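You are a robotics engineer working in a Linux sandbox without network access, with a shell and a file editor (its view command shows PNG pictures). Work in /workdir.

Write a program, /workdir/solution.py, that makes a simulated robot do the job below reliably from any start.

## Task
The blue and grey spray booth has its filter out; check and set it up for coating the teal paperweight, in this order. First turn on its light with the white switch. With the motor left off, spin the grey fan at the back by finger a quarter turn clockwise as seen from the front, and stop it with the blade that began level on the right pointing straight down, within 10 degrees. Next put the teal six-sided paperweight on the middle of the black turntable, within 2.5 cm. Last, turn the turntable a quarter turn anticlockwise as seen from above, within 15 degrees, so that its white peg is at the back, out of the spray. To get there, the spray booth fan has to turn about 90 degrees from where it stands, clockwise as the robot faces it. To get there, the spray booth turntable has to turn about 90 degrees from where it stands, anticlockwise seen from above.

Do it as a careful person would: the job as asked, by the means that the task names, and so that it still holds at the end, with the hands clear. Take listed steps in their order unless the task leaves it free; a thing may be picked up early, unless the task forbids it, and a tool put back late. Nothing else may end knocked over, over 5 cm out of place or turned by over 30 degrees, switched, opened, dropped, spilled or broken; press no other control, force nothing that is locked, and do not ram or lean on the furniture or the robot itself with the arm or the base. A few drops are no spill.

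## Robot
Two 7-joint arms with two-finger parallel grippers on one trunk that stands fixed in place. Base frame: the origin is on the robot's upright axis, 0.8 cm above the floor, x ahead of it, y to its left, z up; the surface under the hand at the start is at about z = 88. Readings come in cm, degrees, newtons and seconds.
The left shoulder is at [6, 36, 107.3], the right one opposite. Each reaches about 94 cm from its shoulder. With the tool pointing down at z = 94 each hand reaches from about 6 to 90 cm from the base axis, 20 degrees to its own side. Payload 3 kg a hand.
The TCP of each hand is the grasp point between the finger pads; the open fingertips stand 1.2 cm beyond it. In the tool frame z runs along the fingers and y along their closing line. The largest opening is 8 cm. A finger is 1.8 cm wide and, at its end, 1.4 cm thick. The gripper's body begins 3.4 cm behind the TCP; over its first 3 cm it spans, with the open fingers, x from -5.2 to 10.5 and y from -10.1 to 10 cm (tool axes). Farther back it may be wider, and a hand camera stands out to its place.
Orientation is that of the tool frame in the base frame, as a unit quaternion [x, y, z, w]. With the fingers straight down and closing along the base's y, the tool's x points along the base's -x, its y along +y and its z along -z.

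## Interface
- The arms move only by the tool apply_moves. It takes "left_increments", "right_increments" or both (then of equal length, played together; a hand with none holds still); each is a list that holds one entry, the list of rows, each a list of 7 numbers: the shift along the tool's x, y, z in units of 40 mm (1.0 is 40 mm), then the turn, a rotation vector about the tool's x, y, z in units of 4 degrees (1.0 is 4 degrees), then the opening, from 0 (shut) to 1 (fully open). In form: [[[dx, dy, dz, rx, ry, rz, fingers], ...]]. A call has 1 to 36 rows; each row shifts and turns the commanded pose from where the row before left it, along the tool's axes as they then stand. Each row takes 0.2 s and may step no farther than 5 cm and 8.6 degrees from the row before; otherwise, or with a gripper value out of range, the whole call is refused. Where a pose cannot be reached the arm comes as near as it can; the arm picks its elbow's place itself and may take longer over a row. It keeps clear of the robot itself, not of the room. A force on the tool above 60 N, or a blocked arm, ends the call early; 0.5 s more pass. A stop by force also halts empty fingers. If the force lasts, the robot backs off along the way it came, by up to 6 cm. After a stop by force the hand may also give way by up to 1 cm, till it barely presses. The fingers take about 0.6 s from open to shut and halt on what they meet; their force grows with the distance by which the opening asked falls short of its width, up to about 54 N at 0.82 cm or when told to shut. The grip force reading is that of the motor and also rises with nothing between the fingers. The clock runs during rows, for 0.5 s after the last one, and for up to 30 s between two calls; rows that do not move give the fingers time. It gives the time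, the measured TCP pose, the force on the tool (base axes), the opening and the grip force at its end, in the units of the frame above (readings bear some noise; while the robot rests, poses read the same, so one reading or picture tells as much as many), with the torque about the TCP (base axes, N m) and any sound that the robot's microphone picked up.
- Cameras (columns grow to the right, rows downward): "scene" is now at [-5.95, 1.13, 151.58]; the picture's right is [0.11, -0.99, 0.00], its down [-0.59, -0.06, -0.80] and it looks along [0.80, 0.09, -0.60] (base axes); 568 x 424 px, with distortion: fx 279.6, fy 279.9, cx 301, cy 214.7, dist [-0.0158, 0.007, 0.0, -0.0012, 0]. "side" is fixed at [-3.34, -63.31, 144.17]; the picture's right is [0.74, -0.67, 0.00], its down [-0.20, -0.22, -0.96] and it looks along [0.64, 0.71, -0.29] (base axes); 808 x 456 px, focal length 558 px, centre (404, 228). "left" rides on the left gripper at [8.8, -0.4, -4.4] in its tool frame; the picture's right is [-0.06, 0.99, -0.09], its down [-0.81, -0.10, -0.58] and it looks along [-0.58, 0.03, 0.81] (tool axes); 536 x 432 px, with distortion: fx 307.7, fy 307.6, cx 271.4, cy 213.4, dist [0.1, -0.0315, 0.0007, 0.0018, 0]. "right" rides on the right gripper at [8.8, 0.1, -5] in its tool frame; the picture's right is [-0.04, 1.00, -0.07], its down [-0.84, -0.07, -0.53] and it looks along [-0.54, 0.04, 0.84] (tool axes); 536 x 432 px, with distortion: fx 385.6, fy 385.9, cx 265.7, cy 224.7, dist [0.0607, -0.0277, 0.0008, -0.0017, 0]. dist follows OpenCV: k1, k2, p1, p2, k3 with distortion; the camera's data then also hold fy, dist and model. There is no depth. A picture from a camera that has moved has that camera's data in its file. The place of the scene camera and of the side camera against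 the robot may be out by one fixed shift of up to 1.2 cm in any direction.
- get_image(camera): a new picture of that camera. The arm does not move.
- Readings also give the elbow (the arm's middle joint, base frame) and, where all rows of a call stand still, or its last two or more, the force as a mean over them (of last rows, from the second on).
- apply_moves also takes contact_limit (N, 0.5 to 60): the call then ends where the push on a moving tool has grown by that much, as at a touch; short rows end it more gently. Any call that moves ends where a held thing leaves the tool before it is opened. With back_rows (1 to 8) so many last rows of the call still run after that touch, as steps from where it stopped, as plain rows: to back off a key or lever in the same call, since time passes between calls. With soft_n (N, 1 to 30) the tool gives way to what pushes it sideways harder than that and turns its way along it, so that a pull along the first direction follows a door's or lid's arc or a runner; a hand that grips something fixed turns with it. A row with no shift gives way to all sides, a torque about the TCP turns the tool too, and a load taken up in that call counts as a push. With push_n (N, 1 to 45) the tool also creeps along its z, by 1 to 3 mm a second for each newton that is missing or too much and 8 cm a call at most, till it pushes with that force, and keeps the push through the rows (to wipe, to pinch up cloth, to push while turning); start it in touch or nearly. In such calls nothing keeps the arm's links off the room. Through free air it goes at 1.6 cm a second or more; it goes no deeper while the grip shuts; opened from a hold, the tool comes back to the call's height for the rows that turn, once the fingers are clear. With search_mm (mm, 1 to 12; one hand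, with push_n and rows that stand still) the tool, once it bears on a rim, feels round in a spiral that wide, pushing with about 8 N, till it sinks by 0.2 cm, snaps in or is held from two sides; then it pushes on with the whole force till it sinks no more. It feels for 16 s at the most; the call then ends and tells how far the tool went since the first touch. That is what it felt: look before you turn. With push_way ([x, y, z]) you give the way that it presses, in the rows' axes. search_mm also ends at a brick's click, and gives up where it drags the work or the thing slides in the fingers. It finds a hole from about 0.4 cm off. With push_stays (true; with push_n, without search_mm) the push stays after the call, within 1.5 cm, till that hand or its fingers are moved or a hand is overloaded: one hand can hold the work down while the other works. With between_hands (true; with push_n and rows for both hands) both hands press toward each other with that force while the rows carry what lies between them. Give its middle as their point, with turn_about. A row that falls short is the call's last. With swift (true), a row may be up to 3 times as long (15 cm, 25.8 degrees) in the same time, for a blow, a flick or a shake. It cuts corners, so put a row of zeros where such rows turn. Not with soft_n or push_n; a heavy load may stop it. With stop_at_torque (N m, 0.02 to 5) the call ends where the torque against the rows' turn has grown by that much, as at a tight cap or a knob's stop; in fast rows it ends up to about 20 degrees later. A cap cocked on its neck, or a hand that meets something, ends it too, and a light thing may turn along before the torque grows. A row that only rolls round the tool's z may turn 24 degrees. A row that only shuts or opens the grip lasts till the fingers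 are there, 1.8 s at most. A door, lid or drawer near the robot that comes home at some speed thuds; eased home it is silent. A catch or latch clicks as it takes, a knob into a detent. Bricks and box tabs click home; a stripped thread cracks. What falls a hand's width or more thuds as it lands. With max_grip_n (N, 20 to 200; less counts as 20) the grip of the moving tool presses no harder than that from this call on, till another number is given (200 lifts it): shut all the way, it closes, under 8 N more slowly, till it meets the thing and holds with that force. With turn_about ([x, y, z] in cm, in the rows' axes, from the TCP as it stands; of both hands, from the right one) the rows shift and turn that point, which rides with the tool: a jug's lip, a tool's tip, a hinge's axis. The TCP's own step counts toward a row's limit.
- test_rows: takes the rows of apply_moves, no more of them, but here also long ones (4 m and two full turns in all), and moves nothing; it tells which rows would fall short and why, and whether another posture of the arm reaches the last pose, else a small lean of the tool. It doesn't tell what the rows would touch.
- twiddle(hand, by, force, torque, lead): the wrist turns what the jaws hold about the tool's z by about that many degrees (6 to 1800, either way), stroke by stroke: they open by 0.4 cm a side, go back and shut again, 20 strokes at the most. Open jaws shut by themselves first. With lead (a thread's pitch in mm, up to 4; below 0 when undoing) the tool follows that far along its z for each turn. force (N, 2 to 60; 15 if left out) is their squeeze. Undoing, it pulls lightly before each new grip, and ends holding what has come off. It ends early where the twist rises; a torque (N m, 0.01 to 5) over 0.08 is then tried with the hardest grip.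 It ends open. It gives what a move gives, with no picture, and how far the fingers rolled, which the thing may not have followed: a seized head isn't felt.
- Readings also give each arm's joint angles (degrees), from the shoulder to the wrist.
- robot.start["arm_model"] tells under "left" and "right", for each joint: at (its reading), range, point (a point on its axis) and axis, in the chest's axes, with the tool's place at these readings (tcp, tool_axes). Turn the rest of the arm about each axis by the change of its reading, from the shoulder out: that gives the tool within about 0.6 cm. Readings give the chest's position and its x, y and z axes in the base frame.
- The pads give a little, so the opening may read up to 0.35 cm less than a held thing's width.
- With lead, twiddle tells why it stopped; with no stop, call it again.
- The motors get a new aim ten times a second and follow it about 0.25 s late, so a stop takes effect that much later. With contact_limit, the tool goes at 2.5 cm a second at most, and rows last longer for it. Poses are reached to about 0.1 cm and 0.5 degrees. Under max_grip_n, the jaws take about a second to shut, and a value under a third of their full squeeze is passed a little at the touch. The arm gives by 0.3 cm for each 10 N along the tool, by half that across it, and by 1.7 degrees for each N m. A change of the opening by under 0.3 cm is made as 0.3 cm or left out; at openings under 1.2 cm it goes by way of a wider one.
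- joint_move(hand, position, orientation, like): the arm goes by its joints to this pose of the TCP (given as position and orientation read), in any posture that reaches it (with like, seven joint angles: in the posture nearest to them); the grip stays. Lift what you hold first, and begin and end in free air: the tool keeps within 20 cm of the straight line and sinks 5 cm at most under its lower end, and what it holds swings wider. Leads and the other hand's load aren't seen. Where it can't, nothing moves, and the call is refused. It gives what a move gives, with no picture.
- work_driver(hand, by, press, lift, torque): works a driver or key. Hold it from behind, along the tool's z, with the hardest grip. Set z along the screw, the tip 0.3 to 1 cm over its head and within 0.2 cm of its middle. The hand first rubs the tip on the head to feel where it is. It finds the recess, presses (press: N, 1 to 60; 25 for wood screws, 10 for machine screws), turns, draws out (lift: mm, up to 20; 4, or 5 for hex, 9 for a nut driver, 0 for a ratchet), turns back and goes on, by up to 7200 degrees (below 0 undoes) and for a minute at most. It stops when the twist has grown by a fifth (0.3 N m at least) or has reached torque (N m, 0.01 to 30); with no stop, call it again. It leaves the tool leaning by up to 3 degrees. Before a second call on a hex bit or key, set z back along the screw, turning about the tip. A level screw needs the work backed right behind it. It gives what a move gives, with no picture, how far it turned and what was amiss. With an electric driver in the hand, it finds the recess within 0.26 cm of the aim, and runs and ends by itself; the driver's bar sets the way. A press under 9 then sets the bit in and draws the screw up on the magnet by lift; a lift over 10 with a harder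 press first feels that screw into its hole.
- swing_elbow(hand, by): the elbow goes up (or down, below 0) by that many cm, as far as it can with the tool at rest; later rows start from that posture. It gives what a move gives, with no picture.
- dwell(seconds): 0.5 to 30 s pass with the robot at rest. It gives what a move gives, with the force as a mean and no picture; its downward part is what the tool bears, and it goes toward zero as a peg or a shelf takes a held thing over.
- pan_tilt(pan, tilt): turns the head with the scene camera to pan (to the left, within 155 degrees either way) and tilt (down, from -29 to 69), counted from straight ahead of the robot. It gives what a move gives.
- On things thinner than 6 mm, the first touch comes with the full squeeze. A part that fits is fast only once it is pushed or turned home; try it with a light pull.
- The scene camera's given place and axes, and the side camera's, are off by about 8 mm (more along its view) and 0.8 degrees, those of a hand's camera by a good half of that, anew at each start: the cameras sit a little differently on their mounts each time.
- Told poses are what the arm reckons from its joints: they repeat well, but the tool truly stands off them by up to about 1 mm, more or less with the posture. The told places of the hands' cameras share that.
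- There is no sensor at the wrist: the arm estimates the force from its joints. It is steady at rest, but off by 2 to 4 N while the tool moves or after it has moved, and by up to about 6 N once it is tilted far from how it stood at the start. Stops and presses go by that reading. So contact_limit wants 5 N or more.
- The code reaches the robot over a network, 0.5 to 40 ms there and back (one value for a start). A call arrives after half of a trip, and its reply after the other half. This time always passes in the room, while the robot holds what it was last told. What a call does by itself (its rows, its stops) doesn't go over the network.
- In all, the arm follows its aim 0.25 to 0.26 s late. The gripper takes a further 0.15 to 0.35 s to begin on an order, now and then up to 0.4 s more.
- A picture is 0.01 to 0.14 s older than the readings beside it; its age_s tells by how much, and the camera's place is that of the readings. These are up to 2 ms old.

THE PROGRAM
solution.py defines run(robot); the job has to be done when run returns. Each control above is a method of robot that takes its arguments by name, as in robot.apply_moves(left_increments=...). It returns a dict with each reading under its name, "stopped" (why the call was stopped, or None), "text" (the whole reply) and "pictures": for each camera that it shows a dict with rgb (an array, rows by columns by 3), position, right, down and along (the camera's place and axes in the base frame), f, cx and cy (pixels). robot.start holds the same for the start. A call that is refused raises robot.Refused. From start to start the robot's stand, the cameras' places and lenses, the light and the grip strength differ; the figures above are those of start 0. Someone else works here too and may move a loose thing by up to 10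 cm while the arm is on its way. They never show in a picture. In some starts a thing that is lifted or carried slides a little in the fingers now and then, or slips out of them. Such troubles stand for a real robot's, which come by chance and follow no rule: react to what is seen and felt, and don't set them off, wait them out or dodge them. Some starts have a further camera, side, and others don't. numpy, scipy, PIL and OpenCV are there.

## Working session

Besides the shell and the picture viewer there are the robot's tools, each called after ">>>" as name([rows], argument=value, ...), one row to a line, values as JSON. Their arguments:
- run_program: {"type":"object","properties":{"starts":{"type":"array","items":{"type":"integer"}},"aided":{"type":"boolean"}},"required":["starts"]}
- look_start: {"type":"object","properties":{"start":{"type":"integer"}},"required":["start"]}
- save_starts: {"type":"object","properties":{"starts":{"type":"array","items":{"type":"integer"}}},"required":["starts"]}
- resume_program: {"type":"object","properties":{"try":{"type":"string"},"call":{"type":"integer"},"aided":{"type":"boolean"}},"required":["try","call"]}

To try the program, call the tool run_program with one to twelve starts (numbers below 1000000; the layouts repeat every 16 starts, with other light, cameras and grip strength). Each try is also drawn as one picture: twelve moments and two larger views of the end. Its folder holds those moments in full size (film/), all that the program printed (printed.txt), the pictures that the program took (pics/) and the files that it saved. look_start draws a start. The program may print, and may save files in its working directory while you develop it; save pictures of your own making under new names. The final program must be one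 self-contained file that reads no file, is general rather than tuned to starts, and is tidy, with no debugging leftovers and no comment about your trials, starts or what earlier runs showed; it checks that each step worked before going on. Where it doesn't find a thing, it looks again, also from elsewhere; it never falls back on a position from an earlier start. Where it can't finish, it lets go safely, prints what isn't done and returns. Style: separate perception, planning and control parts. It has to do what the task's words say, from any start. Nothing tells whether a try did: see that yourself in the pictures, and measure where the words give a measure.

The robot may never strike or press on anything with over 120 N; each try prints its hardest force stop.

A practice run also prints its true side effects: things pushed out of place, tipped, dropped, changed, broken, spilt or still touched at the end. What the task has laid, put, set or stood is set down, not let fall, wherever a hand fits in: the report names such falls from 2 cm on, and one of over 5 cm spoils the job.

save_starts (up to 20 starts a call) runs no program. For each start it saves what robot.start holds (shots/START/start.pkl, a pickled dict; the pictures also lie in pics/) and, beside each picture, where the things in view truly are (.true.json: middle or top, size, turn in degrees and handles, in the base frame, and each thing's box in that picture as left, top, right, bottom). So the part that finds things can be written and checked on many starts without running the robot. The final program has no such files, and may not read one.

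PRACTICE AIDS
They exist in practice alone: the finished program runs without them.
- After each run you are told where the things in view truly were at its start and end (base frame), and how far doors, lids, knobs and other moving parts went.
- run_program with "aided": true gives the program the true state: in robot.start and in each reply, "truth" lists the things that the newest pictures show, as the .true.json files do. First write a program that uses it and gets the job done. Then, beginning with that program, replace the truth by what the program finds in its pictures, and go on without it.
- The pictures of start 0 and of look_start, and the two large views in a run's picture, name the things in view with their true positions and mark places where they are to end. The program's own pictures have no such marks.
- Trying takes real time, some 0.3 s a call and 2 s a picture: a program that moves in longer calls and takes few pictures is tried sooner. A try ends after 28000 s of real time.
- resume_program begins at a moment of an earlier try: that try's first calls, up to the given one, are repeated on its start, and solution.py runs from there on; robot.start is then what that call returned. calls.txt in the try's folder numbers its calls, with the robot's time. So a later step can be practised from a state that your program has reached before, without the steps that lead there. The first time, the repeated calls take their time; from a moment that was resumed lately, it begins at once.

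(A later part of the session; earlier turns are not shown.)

```bash
cd /workdir && cat src/d_plan.py src/e_control.py
```

```text
# ======================================================================================================
# Planning
# ======================================================================================================

READY = np.radians([10, -20, 5, 125, 0, 60, 0])  # a posture with the elbow up and the hand ahead
FINGERTIP = 1.2
FINGER_HALF_WIDTH, FINGER_THICKNESS = 0.9, 1.4


def hand_balls(opening):
    """Balls (x, y, z, radius) that cover the hand, in tool axes. The last six are the fingers."""
    balls = [(x, y, -4.05, 0.7) for x in (-1.4, 1.4) for y in np.linspace(-9.5, 9.5, 13)]
    balls += [(0, y, -7.4, 2.9) for y in np.linspace(-7.4, 7.4, 5)]
    balls += [(-4.5, y, z, 0.8) for y in (-1, 1) for z in (-5.6, -7.5)]
    balls += [(9, 0, -6.0, 2.3), (6, 0, -8, 1.6), (0, 5.5, -12, 3), (0, -5.5, -12, 3)]
    for side in (-1, 1):
        balls += [(0, side * (opening / 2 + y), z, r) for y, z, r in ((1.4, -2.7, 1.3), (0.8, -1.1, 1), (0.7, 0.3, 1))]
    return np.array(balls)


class Arm:
    """Kinematics of one arm, for many postures at once."""

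    LEVER = 30.0  # cm of shift that weigh as much as one radian of turn
    FIRST_WRIST_BALL = 15

    def __init__(self, start, side):
        model = start["arm_model"][side]
        chest, origin = np.array(start["chest axes"]).T, np.array(start["chest position"])
        self.side = side
        self.home = np.radians(model["at"])
        self.low, self.high = np.radians(model["range"]).T
        self.axis = unit(np.array(model["axis"]) @ chest.T)
        self.point = np.array(model["point"]) @ chest.T + origin
        self.tcp = chest @ model["tcp"] + origin
        self.tool = Rotation.from_matrix(chest @ np.array(model["tool_axes"]).T).as_matrix()
        self.skew = [np.cross(np.eye(3), axis) for axis in self.axis]
        self._cover_links()

    def _cover_links(self):
        shoulder, elbow, wrist, flange = self.point[[1, 3, 4, 6]]
        mirror = np.sign(self.axis[0, 2])
        upper, fore, strut, along = mirror * self.axis[[2, 4, 5, 6]]
        balls = [(1, shoulder + k * self.axis[1], 6) for k in (-7, 0, 7)]
        balls += [(1, shoulder + k * upper, 6) for k in (12, 20, 27)]
        balls += [(2, elbow + k * self.axis[3], 6) for k in (-6.5, 0, 6.5)]
        balls += [(4, wrist - back * fore + out * strut, r) for back, out, r in (
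            (33, 0, 6), (28, 0, 6), (22, 0, 5.8), (18, 5, 5), (13, 8.2, 3.6), (7, 9.2, 3.6),
            (0, 8, 5.4), (0, 4, 5.2), (0, 0, 5.2))]
        balls += [(5, flange - k * along, 5) for k in (3.5, 9, 14.5)]
        self.link, self.ball, self.radius = (np.array(column) for column in zip(*balls))

    def _links(self, q):
        turn, shift = np.broadcast_to(np.eye(3), (len(q), 3, 3)), np.zeros((len(q), 3))
        turns, shifts = [], []
        for angle, skew, point in zip((q - self.home).T[..., None, None], self.skew, self.point):
            onward = turn @ (np.eye(3) + np.sin(angle) * skew + (1 - np.cos(angle)) * (skew @ skew))
            turn, shift = onward, shift + (turn - onward) @ point
            turns.append(turn)
            shifts.append(shift)
        return np.stack(turns, 1), np.stack(shifts, 1)

    def shape(self, q):
        """TCP, tool axes and the centres of the links' balls."""
        turns, shifts = self._links(q)
        balls = np.einsum("nkij,kj->nki", turns[:, self.link], self.ball) + shifts[:, self.link]
        return turns[:, 6] @ self.tcp + shifts[:, 6], turns[:, 6] @ self.tool, balls

    def solve(self, q, position, frame, steps):
        """Go from q to a pose with the least joint motion, as the robot does. Returns postures and misses (cm)."""
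        for step in range(steps + 1):
            turns, shifts = self._links(q)
            tcp = turns[:, 6] @ self.tcp + shifts[:, 6]
            left = frame @ (turns[:, 6] @ self.tool).transpose(0, 2, 1)
            sine = (left[:, [2, 0, 1], [1, 2, 0]] - left[:, [1, 2, 0], [2, 0, 1]]) / 2
            size = np.linalg.norm(sine, axis=1) + 1e-12
            angle = np.arctan2(size, (np.trace(left, axis1=1, axis2=2) - 1) / 2)
            error = np.c_[(position - tcp) / self.LEVER, sine * (angle / size)[:, None]]
            if step == steps:
                return q, self.LEVER * np.linalg.norm(error, axis=1)
            axes = np.einsum("nkij,kj->nki", turns, self.axis)
            levers = tcp[:, None] - np.einsum("nkij,kj->nki", turns, self.point) - shifts
            effect = np.concatenate([np.cross(axes, levers) / self.LEVER, axes], 2)
            normal = effect.transpose(0, 2, 1) @ effect + 0.002 * np.eye(6)
            change = (effect @ np.linalg.solve(normal, error[..., None]))[..., 0]
            change /= np.maximum(1, np.abs(change).max(1, keepdims=True) / 0.6)
            q = np.clip(q + change, self.low, self.high)


def nearest(these, those):
    """Least distance between two sets of points, for each of many cases."""
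    squares = (these ** 2).sum(2)[:, :, None] + (those ** 2).sum(2)[:, None] - 2 * these @ those.transpose(0, 2, 1)
    return np.sqrt(np.maximum(squares.min((1, 2)), 0))


class Room:
    """What one arm has to keep clear of. Margins are in cm for the hand; the arm's links want twice as much."""

    def __init__(self, booth, arm, other_balls, loose):
        self.booth, self.arm, self.other = booth, arm, other_balls
        boxes = {name: np.reshape(box, (3, 2)) * booth.scale[:, None] for name, box in {**SOLIDS, **KEEP_OUT}.items()}
        for name, (foot, radius, height) in loose.items():
            boxes[name] = booth.offsets(foot)[:, None] + [[-radius, radius], [-radius, radius], [-5, height]]
        self.names = list(boxes)
        corners = np.array(list(boxes.values()), np.float32)
        self.middle, self.half = corners.mean(2), np.ptp(corners, axis=2) / 2

    def _gaps(self, centres, radii):
        local = self.booth.offsets(centres).astype(np.float32)
        x, y, z = (np.abs(local[..., i, None] - self.middle[:, i]) - self.half[:, i] for i in range(3))
        outside = np.sqrt(np.maximum(x, 0) ** 2 + np.maximum(y, 0) ** 2 + np.maximum(z, 0) ** 2)
        return outside + np.minimum(np.maximum(np.maximum(x, y), z), 0) - radii[:, None].astype(np.float32)

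    def hand_margin(self, tcp, frame, opening, touching=()):
        if len(tcp) > 200:
            return np.concatenate([self.hand_margin(tcp[i:i + 200], frame[i:i + 200], opening, touching)
                                   for i in range(0, len(tcp), 200)])
        balls = hand_balls(opening)
        gaps = self._gaps(tcp[:, None] + balls[:, :3] @ frame.transpose(0, 2, 1), balls[:, 3])
        gaps[:, -6:, np.isin(self.names, touching)] = np.inf
        return gaps.min((1, 2))

    def arm_margin(self, q):
        arm = self.arm
        tcp, frame, balls = arm.shape(q)
        hand = tcp[:, None] + np.array([[0, -6, -6], [0, 6, -6], [6, 0, -6], [0, 0, -3]]) @ frame.transpose(0, 2, 1)
        moving = np.concatenate([balls[:, 3:], hand], 1)
        pedestal = np.broadcast_to(arm.point[0] - np.outer([10, 20, 28], UP), (len(q), 3, 3))
        inner, outer = np.concatenate([balls[:, :6], pedestal], 1), moving[:, arm.FIRST_WRIST_BALL - 3:]
        gaps = [
            self._gaps(balls[:, 3:], arm.radius[3:]).min((1, 2)),
            nearest(outer, inner) - 13,
            nearest(moving, self.other[None]) - 16,
            np.hypot(moving[..., 0] + 12, moving[..., 1]).min(1) - 18,                    # the head's mast
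            np.maximum(moving[..., 0] - 20, moving[..., 2] - arm.point[0, 2] + 33).min(1) - 9,  # the trunk's top
        ]
        joints = np.degrees(np.minimum(q - arm.low, arm.high - q).min(1))
        bend = np.degrees(q[:, 3]) - 28  # the elbow must not go through straight
        return np.minimum(np.min(gaps, 0) / 2, np.minimum(joints, bend) / 7)


class Plan:
    """A tool path with the postures that the arm will have along it."""

    def __init__(self, arm, choice, positions, frames, postures, margin):
        self.arm, self.choice, self.postures, self.margin = arm, choice, postures, margin
        self.poses = list(zip(positions, frames))


def plan_path(room, now, path, bounds, rng, opening=0.0, touching=(), enough=2.0, liking=None, tries=500):
    """Choose the free parameters of a tool path and the posture to begin it in, for the most room all along it.

    path maps parameters (n, m) within bounds to positions (n, k, 3) and tool axes (n, k, 3, 3).
    """
    arm = room.arm
    low, high = np.array(bounds, float).T

    def hand_margin(positions, frames):
        margins = room.hand_margin(positions.reshape(-1, 3), frames.reshape(-1, 3, 3), opening, touching)
        return margins.reshape(len(positions), -1).min(1)

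    def follow(candidates, steps):
        choices = np.clip(candidates[:, 7:], low, high)
        positions, frames = path(choices)
        q, postures, miss = candidates[:, :7], [], 0
        for k in range(positions.shape[1]):
            q, short = arm.solve(q, positions[:, k], frames[:, k], 4 if k else steps)
            postures.append(q)
            miss = np.maximum(miss, short)
        postures = np.stack(postures, 1)
        margins = np.array([hand_margin(positions, frames),
                            room.arm_margin(postures.reshape(-1, 7)).reshape(len(q), -1).min(1)])
        return choices, positions, frames, postures, np.minimum(margins, enough) - 2 * np.maximum(miss - 0.03, 0)

    def score(candidates):
        choices, _, _, postures, margins = follow(candidates, 6)
        effort = 0.06 * np.linalg.norm(postures[:, 0] - now, axis=1)
        effort += 0.05 * ((postures - READY)[..., [0, 2]] ** 2).sum(2).mean(1)
        effort += 0.05 * np.linalg.norm(np.diff(postures, axis=1), axis=2).sum(1)
        value = margins.min(0) + 0.1 * margins.sum(0) - effort + (liking(choices) if liking else 0)
        return value, np.c_[postures[:, 0], choices]

    choices = rng.uniform(low, high, (4 * tries, len(low)))
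    roomy = np.argsort(-np.minimum(hand_margin(*path(choices)), enough))[:tries // 4]
    choices = np.repeat(choices[roomy], 4, axis=0)
    seeds = np.clip(now + rng.uniform(0, 1.3, (len(choices), 1)) * rng.standard_normal((len(choices), 7)), arm.low, arm.high)
    positions, frames = path(choices)
    seeds, _ = arm.solve(seeds, positions[:, 0], frames[:, 0], 20)
    _, best = evolve(score, np.c_[seeds, choices], np.r_[np.full(7, 0.3), (high - low) / 8], rng)
    *found, margins = follow(best[:1], 6)
    return Plan(arm, *(part[0] for part in found), margins.min())


SWEEP = np.array([55, 55, 40, 40, 22, 22, 11.0])  # about the cm that the hand moves for a radian of each joint


def plan_transit(room, start, goal, opening, rng):
    """Postures that lead from start to goal with room to spare: two trees grow till they meet. None if they do not."""

    def margin(q):
        return np.minimum(room.hand_margin(*room.arm.shape(q)[:2], opening), room.arm_margin(q))

    def apart(these, those):
        return cdist(these * SWEEP, those * SWEEP)

    def clear(q):
        return margin(q) >= np.minimum(wanted, (at_ends + 0.04 * apart(q, ends)).min(1))

    def line(a, b, spacing):
        return np.linspace(a, b, 2 + int(np.linalg.norm((b - a) * SWEEP) / spacing))

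    def joined(a, b):
        return clear(line(a, b, 10)).all() and clear(line(a, b, 1.5)).all()

    def grow(nodes, parents):
        aims = rng.dirichlet([0.4, 0.4, 0.3], 24) @ np.array([start, goal, READY])
        aims[::3] = nodes[rng.integers(len(nodes), size=8)]
        aims += rng.uniform(0.1, 0.8, (24, 1)) * rng.standard_normal((24, 7))
        roots = apart(aims, nodes).argmin(1)
        ways = unit((aims - nodes[roots]) * SWEEP) / SWEEP
        twigs = nodes[roots, None] + np.arange(2, 25, 2)[:, None] * ways[:, None]
        lengths = clear(twigs.reshape(-1, 7)).reshape(24, -1).cumprod(1).sum(1)
        grown = lengths > 1
        return np.r_[nodes, twigs[grown, lengths[grown] - 2]], np.r_[parents, roots[grown]]

    def to_root(tree, index):
        return [tree[0][index]] + (to_root(tree, tree[1][index]) if index else [])

    def shortened(route):
        points = np.concatenate([route[:1]] + [line(a, b, 8)[1:] for a, b in zip(route, route[1:])])
        kept = [0]
        while kept[-1] < len(points) - 1:
            onward = range(len(points) - 1, kept[-1] + 1, -1)
            kept.append(next((i for i in onward if joined(points[kept[-1]], points[i])), kept[-1] + 1))
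        return points[kept]

    ends = np.array([start, goal])
    at_ends = margin(ends) - 0.3
    trees = [(end[None], np.zeros(1, int)) for end in ends]
    for wanted in np.linspace(2.5, 1.2, 400):
        if len(trees[0][0]) == 1 and joined(start, goal):
            return ends
        old = [len(nodes) for nodes, _ in trees]
        trees = [grow(*tree) for tree in trees]
        gaps = apart(trees[0][0], trees[1][0])
        gaps[:old[0], :old[1]] = np.inf
        for a, b in zip(*np.unravel_index(np.argsort(gaps, axis=None)[:3], gaps.shape)):
            if joined(trees[0][0][a], trees[1][0][b]):
                route = np.array(to_root(trees[0], a)[::-1] + to_root(trees[1], b))
                return shortened(shortened(route[::-1])[::-1])
    return None


# ======================================================================================================
# Control
# ======================================================================================================

FULL_OPENING = 8.0


class Body:
    """The robot's calls, with its latest readings."""

    def __init__(self, robot):
        self.robot, self.readings = robot, dict(robot.start)
        self.hands = {side: Hand(self, Arm(robot.start, side)) for side in ("right", "left")}

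    def call(self, control, **arguments):
        reply = getattr(self.robot, control)(**arguments)
        self.readings.update(reply)
        return reply


class Hand:
    """Moves of one hand, given in the base frame."""

    def __init__(self, body, arm):
        self.body, self.arm, self.side = body, arm, arm.side
        self.fingers = min(1.0, self.opening / FULL_OPENING)
        self.aim = self.pose

    def _read(self, name):
        return np.array(self.body.readings[f"{self.side}_{name}"], float)

    @property
    def pose(self):
        return self._read("position"), Rotation.from_quat(self._read("orientation")).as_matrix()

    @property
    def joints(self):
        return np.radians(self._read("joint angles"))

    @property
    def opening(self):
        return float(self._read("opening"))

    @property
    def force(self):
        return self._read("ft_force")

    def _play(self, rows, **options):
        return self.body.call("apply_moves", **{f"{self.side}_increments": [rows]}, **options)

    def glide(self, poses, step=2.5, **options):
        """Go through poses in straight lines, step cm a row. Returns the last reply; a stop ends the move."""
        position, frame = self.aim
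        rows = []
        for target, target_frame in poses:
            turn = Rotation.from_matrix(frame.T @ target_frame).as_rotvec(degrees=True)
            count = int(max(np.linalg.norm(target - position) / step, np.linalg.norm(turn) / 6)) + 1
            for _ in range(count):
                rows.append(np.r_[frame.T @ (target - position) / count / 4, turn / count / 4, self.fingers].tolist())
                frame = frame @ Rotation.from_rotvec(turn / count, degrees=True).as_matrix()
            position = target
        for first in range(0, len(rows), 36):
            reply = self._play(rows[first:first + 36], **options)
            if reply["stopped"]:
                break
        arrived = not reply["stopped"] and np.linalg.norm(self.pose[0] - position) < 0.8
        self.aim = (position, frame) if arrived else self.pose
        return reply

    def shift(self, by, **options):
        return self.glide([(self.aim[0] + by, self.aim[1])], **options)

    def grip(self, opening, **options):
        self.fingers = opening / FULL_OPENING
        return self._play([[0, 0, 0, 0, 0, 0, self.fingers]] * 2, **options)

    def swing(self, route):
        """Follow a route of postures in hops short enough to keep to it. Tells whether the arm got to its end."""
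        for begin, end in zip(route, route[1:]):
            hops = int(max(np.linalg.norm((end - begin) * SWEEP) / 22, np.abs(end - begin).max() / 0.6)) + 1
            for q in np.linspace(begin, end, hops + 1)[1:]:
                tcp, frame, balls = self.arm.shape(q[None])
                try:
                    reply = self.body.call("joint_move", hand=self.side, position=tcp[0].tolist(),
                                           orientation=Rotation.from_matrix(frame[0]).as_quat().tolist(),
                                           like=np.degrees(q).tolist())
                except self.body.robot.Refused:
                    return False
                self.aim = self.pose if reply["stopped"] else (tcp[0], frame[0])
                astray = np.linalg.norm(self.arm.shape(self.joints[None])[2] - balls, axis=2).max()
                if reply["stopped"] or astray > 5:
                    return False
        return True
```

```bash
cd /workdir && cat dev/dbg.py dev/x1.py dev/mont.py dev/tr.py dev/geo.py
```

```text
import pickle,time
np.set_printoptions(precision=2,suppress=True,linewidth=200)
_call=Body.call;_n=[0]
def _logged(self,control,**a):
    _n[0]+=1
    try: r=_call(self,control,**a)
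    except self.robot.Refused as e:
        print('   ',_n[0],control,'REFUSED',e,np.round(a.get('like',0)));raise
    if control=='joint_move':
        s=a['hand'];A=self.hands[s].arm;q=np.array(r[s+'_joint angles'])
        d=np.linalg.norm(np.diff(A.shape(np.radians([q,a['like']]))[2],axis=0),axis=2).max()
        print('   ',_n[0],'jm',s,q.round(),'dev',(q-a['like']).round(),'%.1fcm'%d,'t',r['clock'],r['stopped'] or '',r.get('heard',''))
    elif control=='apply_moves':
        s='left' if 'left_increments' in a else 'right'
        print('   ',_n[0],'mv',s,r[s+'_position'],np.round(r[s+'_joint angles']),'F',r[s+'_ft_force'],'op',r[s+'_opening'],'t',r['clock'],(r['stopped'] or '')[:110],r.get('heard',''),[k for k in r if 'short' in k])
    elif control=='get_image':
        pickle.dump({**self.readings,'pictures':r['pictures']},open(f'v{_n[0]:03d}.pkl','wb'))
    return r
Body.call=_logged
def true_booth(start):
    T={t['name']:t for t in start['truth']};tt=T['top of the spray booth turntable'];sh=tt['size'][0]/11.7
    return T,Booth([*tt['top'],tt['yaw']+90,sh,sh,(T['spray booth light switch']['centre'][2]-tt['top'][2])/35.8])

import builtins
_log=open('log.txt','w')
def print(*a):
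    builtins.print(*a,file=_log,flush=True)
def stroke(booth,blade,by):
    def path(c):
        f=np.array([-1,-1,-1,-.33,.33,1.,1,1]);a=np.array([7,7,7,-by/3,-by*2/3,-by,-by,-by]);dep=np.array([-15,-4,.55,.55,.55,.55,-4,-15])
        ang=c[:,None,:3]+f[:,None]*c[:,None,3:6]
        R=tool_frame(booth.yaw+ang[...,0],ang[...,1],ang[...,2]);r=c[:,6:7]
        p=booth.on_fan(blade+72*np.floor(c[:,7:8])+a+np.degrees(np.arcsin(3.2/r)),r,dep)
        return p-R[...,2]*1.2,R
    return path
def run(robot):
    body=Body(robot);T,booth=true_booth(robot.start);rng=np.random.default_rng(0);pw=T['dull resin paperweight']
    pickle.dump(dict(robot.start),open('v000.pkl','wb'))
    loose={'pw':(np.r_[pw['centre'][:2],pw['foot_top_z'][0]],3,5),'peg':(booth.on_table(-90,8.3),1,3)}
    def room(h):
        o=body.hands['left' if h.side=='right' else 'right'];tcp,fr,b=o.arm.shape(o.joints[None])
        return Room(booth,h.arm,np.r_[b[0],tcp+np.array([[0,-6,-6],[0,6,-6],[6,0,-6],[0,0,-3]])@fr[0].T],loose)
    def goto(h,q):
        t=time.time();r=plan_transit(room(h),h.joints,q,h.opening,rng);print('transit',None if r is None else len(r),time.time()-t)
        assert h.swing(r)
    def snap(h):
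        r=body.call('get_image',camera=h.side);print('fan',[t['now'] for t in r['truth'] if t['name']=='spray booth fan'])
    h=body.hands['right'];h.grip(0);body.hands['left'].grip(0)
    PARK=np.radians([-20,-35,0,90,0,120,0]);goto(body.hands['left'],PARK)
    hd=np.array(T['spray booth light switch']['handles'][0])
    def path(c):
        R=tool_frame(booth.yaw+c[:,:1]+np.zeros(3),c[:,1:2],180)
        return hd+np.array([[-14,5,3],[-3,0,0],[.4,0,0]])@booth.axes.T-turned(R,[-.9,0,1.2]),R
    P=plan_path(room(h),h.joints,path,[(-5,5),(55,70)],rng,touching=['switches','fascia','roof']);print(P.margin,P.choice)
    goto(h,P.postures[0]);snap(h);h.glide(P.poses[1:2]);snap(h);h.shift(booth.inward*4,step=.2,contact_limit=20);h.glide(P.poses[1::-1]);snap(h)
    goto(h,PARK);body.call('get_image',camera='scene')
    for bl in(0,-45):
        Ps=[plan_path(room(h),h.joints,stroke(booth,bl,45),[(-35,35),(-25,30),(-180,180),(-8,8),(-8,8),(-25,25),(5.7,7),(0,4.99)],rng,touching=['fan'],enough=1.3,tries=3000) for h in (body.hands.values() if bl==0 else [h])]
        P=max(Ps,key=lambda P:P.margin);h=body.hands[P.arm.side];print(h.side,P.margin,P.choice);print(np.degrees(P.postures[[0,2,5,7]]).round())
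        goto(h,P.postures[0]);snap(h);h.glide(P.poses[1:2]);snap(h);h.glide(P.poses[2:3],step=.5,contact_limit=8);snap(h)
        h.glide(P.poses[3:6],step=.3,contact_limit=12);snap(h);h.glide(P.poses[6:7],step=1);snap(h);h.glide(P.poses[7:]);snap(h)

    if h.side=='left': goto(h,PARK)
    h=body.hands['right']
    foot=loose.pop('pw')[0];ht=pw['size'][2];fy=wrap(pw['yaw']-90,60)
    def path(c):
        y0=fy+60*np.round(c[:,:1]);f=np.array([0,0,0,0,.5,1,1,1]);R=tool_frame(y0+(booth.yaw+c[:,1:2]-y0)*f,c[:,2:3],180*np.round(c[:,3:4]))
        g=foot+UP*(ht-1.5);e=booth.origin+UP*(ht-1.5)
        P=np.array([g+10*UP,g+4*UP,g,g+3.7*UP,(g+e)/2+2.5*UP,e+1.2*UP,e,e+5*UP-6*booth.inward])
        return np.broadcast_to(P,R.shape[:-1]),R
    P=plan_path(room(h),h.joints,path,[(-1.4,1.4),(-45,45),(35,80),(0,1)],rng,opening=8,touching=['bench','turntable']);print('pw',P.margin,P.choice)
    goto(h,P.postures[0]);h.grip(8);snap(h);h.glide(P.poses[1:2]);snap(h);h.glide(P.poses[2:3],step=1);snap(h);h.grip(0,max_grip_n=40);h.glide(P.poses[3:6],step=1.5);snap(h)
    h.shift(-2*UP,step=.2,contact_limit=5);h.grip(8);snap(h);h.glide(P.poses[7:]);snap(h);h.grip(0)
    loose['pw']=(booth.origin,3,ht)
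    def path(c):
        f=np.array([0,0,0,.17,.33,.5,.67,.83,1,1]);R=tool_frame(booth.yaw+c[:,:1]+c[:,1:2]*(f-.5),c[:,2:3],c[:,3:4])
        return booth.on_table(c[:,4:5]+90*f,7.3*booth.scale[0],np.array([10,1.5,0,0,0,0,0,0,0,10]))-1.2*R[...,2]+.6*UP,R
    P=plan_path(room(h),h.joints,path,[(-40,40),(0,90),(35,75),(-.1,.1),(110,175)],rng,touching=['floor','turntable'],liking=lambda c:c[:,1]/1000);print('tt',P.margin,P.choice)
    goto(h,P.postures[0]);snap(h);h.glide(P.poses[1:2]);h.shift(-2.5*UP,step=.2,contact_limit=5);dz=h.aim[0]-P.poses[2][0];print(dz)
    h.glide([(p+dz,R) for p,R in P.poses[3:9]],step=.5,push_n=8,push_way=(h.aim[1].T@-UP).tolist());h.glide(P.poses[9:]);snap(h)
    goto(h,PARK);body.call('get_image',camera='scene')
import cv2,numpy as np,sys
def mont(files,cols,out,scale=1.0,labels=None):
    ims=[cv2.imread(f) if isinstance(f,str) else f for f in files]
    ims=[cv2.resize(i,None,fx=scale,fy=scale,interpolation=cv2.INTER_AREA if scale<1 else cv2.INTER_CUBIC) for i in ims]
    h=max(i.shape[0] for i in ims);w=max(i.shape[1] for i in ims)
    rows=(len(ims)+cols-1)//cols
    M=np.zeros((rows*h,cols*w,3),np.uint8)
    for k,i in enumerate(ims):
        r,c=divmod(k,cols);M[r*h:r*h+i.shape[0],c*w:c*w+i.shape[1]]=i
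        cv2.putText(M,str(labels[k] if labels else k),(c*w+5,r*h+20),0,0.6,(0,255,255),2)
    cv2.imwrite(out,M)
if __name__=='__main__':
    fs=sys.argv[4:]
    mont(fs,int(sys.argv[2]),sys.argv[1],float(sys.argv[3]),[ '/'.join(f.split('/')[-3::2])[-24:] for f in fs])
import json,glob,pickle,sys,numpy as np
def truth(s):
    T={}
    for f in sorted(glob.glob(f'/workdir/shots/{s}/pics/*.true.json')):
        for t in json.load(open(f))['things']: T[t['name']]=t
    return T
if __name__=='__main__':
  for s in range(20):
    T=truth(s); d=pickle.load(open(f'shots/{s}/start.pkl','rb'))
    print('--',s,d['left_position'],d['right_position'],d['head pan, tilt'],list(d['pictures']),[ (p['f']) for p in d['pictures'].values()], d['pictures']['scene']['position'])
    for n,t in T.items():
        print('   ',n,{k:v for k,v in t.items() if k not in('name','box','moves','shut_open')})
import sys;sys.path.insert(0,'/workdir/dev')
from tr import *
import cv2
np.set_printoptions(precision=2,suppress=True,linewidth=220)
def ray(p,uv):
    K=np.array([[p['f'],0,p['cx']],[0,p.get('fy',p['f']),p['cy']],[0,0,1]])
    n=cv2.undistortPoints(np.array(uv,float).reshape(-1,1,2),K,np.array(p.get('dist',[0]*5),float)).reshape(2)
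    return np.array(p['position']),n[0]*np.array(p['right'])+n[1]*np.array(p['down'])+np.array(p['along'])
def frame(s):
    T=truth(s);tt=T['top of the spray booth turntable'];o=np.array(tt['top']);yaw=np.radians(tt['yaw']+90)
    R=np.array([[np.cos(yaw),np.sin(yaw),0],[-np.sin(yaw),np.cos(yaw),0],[0,0,1]])
    return o,R
def hit(p,uv,o,R,ax,val):
    c,d=ray(p,uv);c=R@(c-o);d=R@d
    return c+d*(val-c[ax])/d[ax]
if __name__=='__main__':
    s=12;o,R=frame(s);p=pickle.load(open(f'shots/{s}/start.pkl','rb'))['pictures']['scene']
    U=lambda u,v:((u+.5)/3-.5+100,(v+.5)/3-.5+90)
    for n,uv in dict(bl=(262,400),br=(657,386),r1=(322,413),r2=(351,412),r3=(572,404),r4=(598,403),w=(450,392),fl=(168,608),fr=(738,577),sl=(183,570),sr=(728,540)).items(): print(n,hit(p,U(*uv),o,R,2,-2.0))
    for n,uv in dict(l=(360,478),r=(559,475),f=(455,533),b=(462,417)).items(): print(n,hit(p,U(*uv),o,R,2,0))
    for n,uv in dict(hub=(454,227),tip=(541,222)).items(): print(n,hit(p,U(*uv),o,R,0,24.6))
    for n,uv in dict(sw=(679,99),bl=(110,140),br=(748,125),tl=(91,77),tr=(758,64)).items(): print(n,hit(p,U(*uv),o,R,0,-7.4))
    for x in (17,18,19):
      a=hit(p,U(365,338),o,R,0,x);b=hit(p,U(553,331),o,R,0,x);print(a,b,hit(p,U(372,310),o,R,2,a[2]))
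```

```bash
cd /workdir && cat runs/007_start12/log.txt | cut -c1-200 | head -100; ls runs/007_start12 runs/007_start12/pics | head -100
```

```text
    1 mv right [31.46, -26.56, 150.43] [  8. -24.   6.  72.   3. 132.  16.] F [0.0, 0.0, 0.1] op 0.0 t 1.8   []
    2 mv left [32.47, 8.63, 150.47] [ 45.  -4.   1.  52.   0. 132.  46.] F [-0.1, -0.1, -0.2] op 0.0 t 3.5   []
transit 2 0.003892183303833008
    3 jm left [ 29. -11.   0.  61.   0. 129.  34.] dev [ 1.  0. -1. -0.  0. -0. -0.] 0.2cm t 4.6  
    4 jm left [ 13. -19.   0.  71.  -0. 126.  23.] dev [ 0.  0. -0. -0. -0.  0. -0.] 0.1cm t 5.8  
    5 jm left [ -4. -27.   0.  80.   0. 123.  12.] dev [ 0.  0. -0.  0. -0.  0.  0.] 0.1cm t 7.0  
    6 jm left [-19. -35.  -0.  90.   0. 120.   0.] dev [ 1.  0. -0. -0.  0.  0.  0.] 0.2cm t 8.1  
2.0 [ 4.21 70.  ]
transit 2 0.0024759769439697266
    7 jm right [  8. -25.  10.  83.   1. 113.  19.] dev [-1.  0.  1. -0.  0.  0. -1.] 0.2cm t 10.1  
    8 jm right [  8. -26.  13.  94.  -2.  94.  23.] dev [-2. -0.  1. -0.  1.  0. -1.] 0.4cm t 11.3  
fan [0.0]
    10 mv right [54.11, -25.59, 141.41] [  5. -16.   7.  91.  -3.  86.  15.] F [-0.3, 0.7, 1.9] op 0.0 t 12.8   []
fan [0.0]
    12 mv right [57.55, -25.92, 141.57] [  5. -10.   7.  84.  -4.  87.  14.] F [-18.3, 0.1, -0.4] op 0.0 t 17.5  click []
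    13 mv right [43.83, -19.2, 144.43] [  8. -26.  13.  94.  -2.  93.  23.] F [1.0, -0.1, 1.7] op 0.0 t 19.4   []
fan [0.0]
transit 2 0.002728700637817383
    15 jm right [ -6. -30.   6.  92.  -1. 107.  12.] dev [ 1.  0. -0. -0. -0.  0.  0.] 0.2cm t 21.3  
    16 jm right [-19. -35.  -0.  90.  -0. 120.   1.] dev [ 1. -0. -0.  0. -0. -0.  1.] 0.3cm t 22.4  
right 1.3 [-3.75 11.81 76.42  2.36 -1.19  4.5   5.89  3.35]
[[  18.   21.   11.   99. -107.   43.   11.]
 [  14.   50.   11.   56.  -97.   35.  -11.]
 [  15.   55.   14.   45.  -96.   33.   -9.]
 [  22.   22.    9.   94. -107.   40.   18.]]
transit 4 0.08558249473571777
    18 jm right [ -5. -24.   7.  88. -14. 108.  -0.] dev [-0.  0.  0. -0.  0. -0. -0.] 0.2cm t 30.1  
    19 jm right [  8. -14.  14.  86. -27.  98.  -1.] dev [-0.  0.  0. -0.  0.  0. -0.] 0.1cm t 32.0  
    20 jm right [ 17.  -4.  27.  84. -41.  86.  -3.] dev [-6.  0.  6. -0.  0.  0. -0.] 0.8cm t 33.1  
    21 jm right [ 22.   6.  32. 100. -34.  71.   7.] dev [-3.  0.  3. -0. -1.  0.  1.] 0.3cm t 34.4  
    22 jm right [ 20.  11.  25.  99. -58.  62.   8.] dev [-3.  0.  3. -0. -1.  0.  0.] 0.3cm t 35.7  
    23 jm right [ 18.  16.  19.  99. -83.  53.  10.] dev [-2.  0.  2.  0. -1.  1.  0.] 0.3cm t 37.0  
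    24 jm right [  16.   21.   13.   99. -107.   44.   10.] dev [-2.  0.  2. -0. -0.  1. -0.] 0.4cm t 38.3  
fan [0.0]
    26 mv right [87.49, -8.57, 113.79] [  14.   39.   12.   72. -103.   38.   -2.] F [-0.5, 1.4, -0.8] op 0.0 t 40.0   []
fan [0.0]
    28 mv right [91.98, -9.12, 113.79] [ 13.  50.  13.  56. -98.  36. -11.] F [-1.2, 1.9, 0.1] op 0.0 t 42.5   []
fan [0.0]
    30 mv right [92.47, -5.35, 117.1] [ 15.  55.  15.  45. -96.  33.  -9.] F [0.9, 1.0, -1.0] op 0.0 t 47.0   []
fan [53.4]
    32 mv right [88.01, -4.79, 117.02] [  16.   42.   11.   65. -102.   35.    4.] F [2.2, 2.9, 0.6] op 0.0 t 48.5   []
fan [53.4]
    34 mv right [77.03, -3.42, 117.01] [  20.   22.   11.   94. -108.   41.   17.] F [1.1, 1.4, -0.6] op 0.0 t 50.0   []
fan [53.4]
right 1.3 [-4.58 12.93 85.34  4.59  0.04  6.12  5.71  4.93]
[[  18.   19.    9.  101. -106.   44.   19.]
 [  13.   47.    9.   60.  -97.   37.   -1.]
 [  13.   52.   12.   52.  -96.   29.    4.]
 [  21.   21.    7.   97. -109.   36.   30.]]
transit 2 0.0018463134765625
    36 jm right [  18.   18.    9.  101. -106.   44.   19.] dev [ 0. -0. -0. -0. -0. -0.  0.] 0.2cm t 53.9  
fan [53.4]
    38 mv right [87.17, -11.25, 114.0] [  15.   36.    8.   76. -101.   38.    8.] F [-0.6, 1.4, -1.9] op 0.0 t 55.4   []
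fan [53.4]
    40 mv right [91.69, -11.9, 113.95] [ 14.  46.   8.  60. -97.  36.  -0.] F [-1.0, 1.5, -1.6] op 0.0 t 57.9   []
fan [53.4]
    42 mv right [92.27, -7.16, 114.93] [ 14.  52.  11.  52. -95.  29.   4.] F [0.6, 0.3, 0.1] op 0.0 t 62.0   []
fan [97.4]
    44 mv right [87.7, -6.62, 114.94] [  16.   40.    8.   69. -102.   30.   16.] F [1.1, 2.5, -0.7] op 0.0 t 63.6   []
fan [97.4]
    46 mv right [76.85, -5.36, 114.95] [  20.   21.    8.   97. -109.   36.   30.] F [2.1, 1.3, -0.5] op 0.0 t 65.1   []
fan [97.4]
pw 2.0 [ -0.88 -45.    35.     0.45]
transit 2 0.002471923828125
    48 jm right [ 26.  16.  11. 101. -87.  57.   5.] dev [ 2. -0. -2.  0.  0. -1.  0.] 0.2cm t 68.0  
    49 jm right [ 32.  11.  17. 106. -66.  79. -21.] dev [ 2. -0. -2. -0.  0. -0. -0.] 0.3cm t 69.4  
    50 jm right [ 36.   6.  23. 110. -45. 101. -47.] dev [ 2. -0. -2.  0.  0. -0. -0.] 0.2cm t 70.7  
    51 mv right [43.55, -3.91, 111.47] [ 36.   6.  23. 110. -44. 101. -46.] F [1.4, -0.4, 0.0] op 7.97 t 72.4   []
fan [97.4]
    53 mv right [43.6, -3.91, 105.44] [ 36.  10.  23. 114. -45.  96. -41.] F [0.7, 1.5, 0.4] op 7.97 t 73.5   []
fan [97.4]
    55 mv right [43.6, -3.92, 101.37] [ 36.  14.  23. 116. -46.  93. -38.] F [0.6, 0.6, 1.2] op 7.97 t 75.0   []
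fan [97.4]
    57 mv right [43.59, -3.91, 101.37] [ 36.  14.  23. 116. -46.  93. -38.] F [0.6, 0.4, 1.2] op 4.94 t 77.3   []
    58 mv right [68.9, -7.8, 105.27] [ 26.  27.  14.  93. -65.  76. -64.] F [-0.7, 1.9, -1.5] op 4.94 t 82.0   []
fan [97.4]
    60 mv right [68.88, -7.77, 104.07] [ 26.  28.  13.  93. -65.  76. -63.] F [1.5, 0.2, 1.7] op 4.94 t 84.3 stopped in row 9 (right hand): the force on the tool changed by as much as was asked; the c
    61 mv right [68.88, -7.77, 104.07] [ 26.  28.  13.  93. -65.  76. -63.] F [1.5, 0.3, 1.8] op 7.94 t 85.8   []
fan [97.4]
    63 mv right [62.97, -7.08, 109.11] [ 27.  18.  16. 101. -61.  79. -64.] F [0.8, 0.5, 0.1] op 7.94 t 87.1   []
fan [97.4]
    65 mv right [62.97, -7.07, 109.13] [ 27.  18.  16. 101. -61.  79. -64.] F [0.6, 0.3, 0.1] op 0.0 t 88.8   []
tt 2.0 [-22.83  22.62  44.78  -0.06 142.53]
transit 2 0.0020503997802734375
    66 jm right [ 26.  16.  19.  97. -54.  72. -76.] dev [-2.  0.  2. -0. -0.  1.  0.] 0.3cm t 91.8  
fan [97.4]
    68 mv right [62.55, -1.67, 103.42] [ 26.  21.  18. 102. -58.  66. -68.] F [1.1, 0.7, 0.5] op 0.0 t 93.1   []
    69 mv right [62.55, -1.65, 101.94] [ 26.  22.  17. 103. -59.  66. -66.] F [0.9, 1.0, 3.0] op 0.0 t 95.5 stopped in row 10 (right hand): the force on the tool changed by as much as was asked; the c
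[-0.01 -0.01 -0.01]
    70 mv right [62.48, -13.22, 101.95] [ 14.   6.  11. 127. -73.  32. -77.] F [-0.9, 2.8, 7.7] op 0.0 t 102.0   []
    71 mv right [62.53, -13.16, 111.64] [ 14.  -2.  12. 125. -56.  36. -95.] F [0.3, 0.9, -0.8] op 0.0 t 103.6   []
fan [97.4]
transit 3 0.05300140380859375
    73 jm right [ 24. -15.   7. 120. -40.  66. -77.] dev [-0. -0.  0.  0. -0. -0. -0.] 0.1cm t 105.0  
    74 jm right [ 35. -27.   1. 114. -24.  96. -59.] dev [-0. -0.  0.  0.  0. -0. -0.] 0.2cm t 106.5  
    75 jm right [ 17. -29.   1. 106. -16. 104. -39.] dev [-0.  0.  0. -0.  0. -0.  0.] 0.1cm t 107.7  
    76 jm right [ -1. -32.   0.  98.  -8. 112. -19.] dev [ 0.  0.  0.  0. -0. -0.  0.] 0.2cm t 109.1  
    77 jm right [-19. -35.  -0.  90.  -0. 120.   0.] dev [ 1. -0. -0.  0. -0. -0.  0.] 0.3cm t 110.3  
runs/007_start12:
calls.txt
film
film.png
log.txt
pics
printed.txt
solution.py
v000.pkl
v009.pkl
v011.pkl
v014.pkl
v017.pkl
v025.pkl
v027.pkl
v029.pkl
v031.pkl
v033.pkl
v035.pkl
v037.pkl
v039.pkl
v041.pkl
v043.pkl
v045.pkl
v047.pkl
v052.pkl
v054.pkl
v056.pkl
v059.pkl
v062.pkl
v064.pkl
v067.pkl
v072.pkl
v078.pkl

runs/007_start12/pics:
000_left.json
000_left.png
000_right.json
000_right.png
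000_scene.json
000_scene.png
000_side.json
000_side.png
011_right.json
011_right.png
013_right.json
013_right.png
017_right.json
017_right.png
020_scene.json
020_scene.png
030_right.json
030_right.png
032_right.json
032_right.png
035_right.json
035_right.png
037_right.json
037_right.png
040_right.json
040_right.png
042_right.json
042_right.png
045_right.json
045_right.png
047_right.json
047_right.png
049_right.json
049_right.png
052_right.json
052_right.png
054_right.json
054_right.png
056_right.json
056_right.png
062_right.json
062_right.png
065_right.json
065_right.png
067_right.json
067_right.png
071_right.json
071_right.png
074_right.json
074_right.png
077_right.json
077_right.png
080_right.json
080_right.png
087_right.json
087_right.png
094_scene.json
094_scene.png
```

```bash
cd /workdir && python dev/mont.py dev/m1.png 4 0.9 $(ls runs/007_start12/pics/*.png | head -16) && python dev/mont.py dev/m2.png 4 0.9 $(ls runs/007_start12/pics/*.png | tail -n +17)
```

```text
(no output)
```

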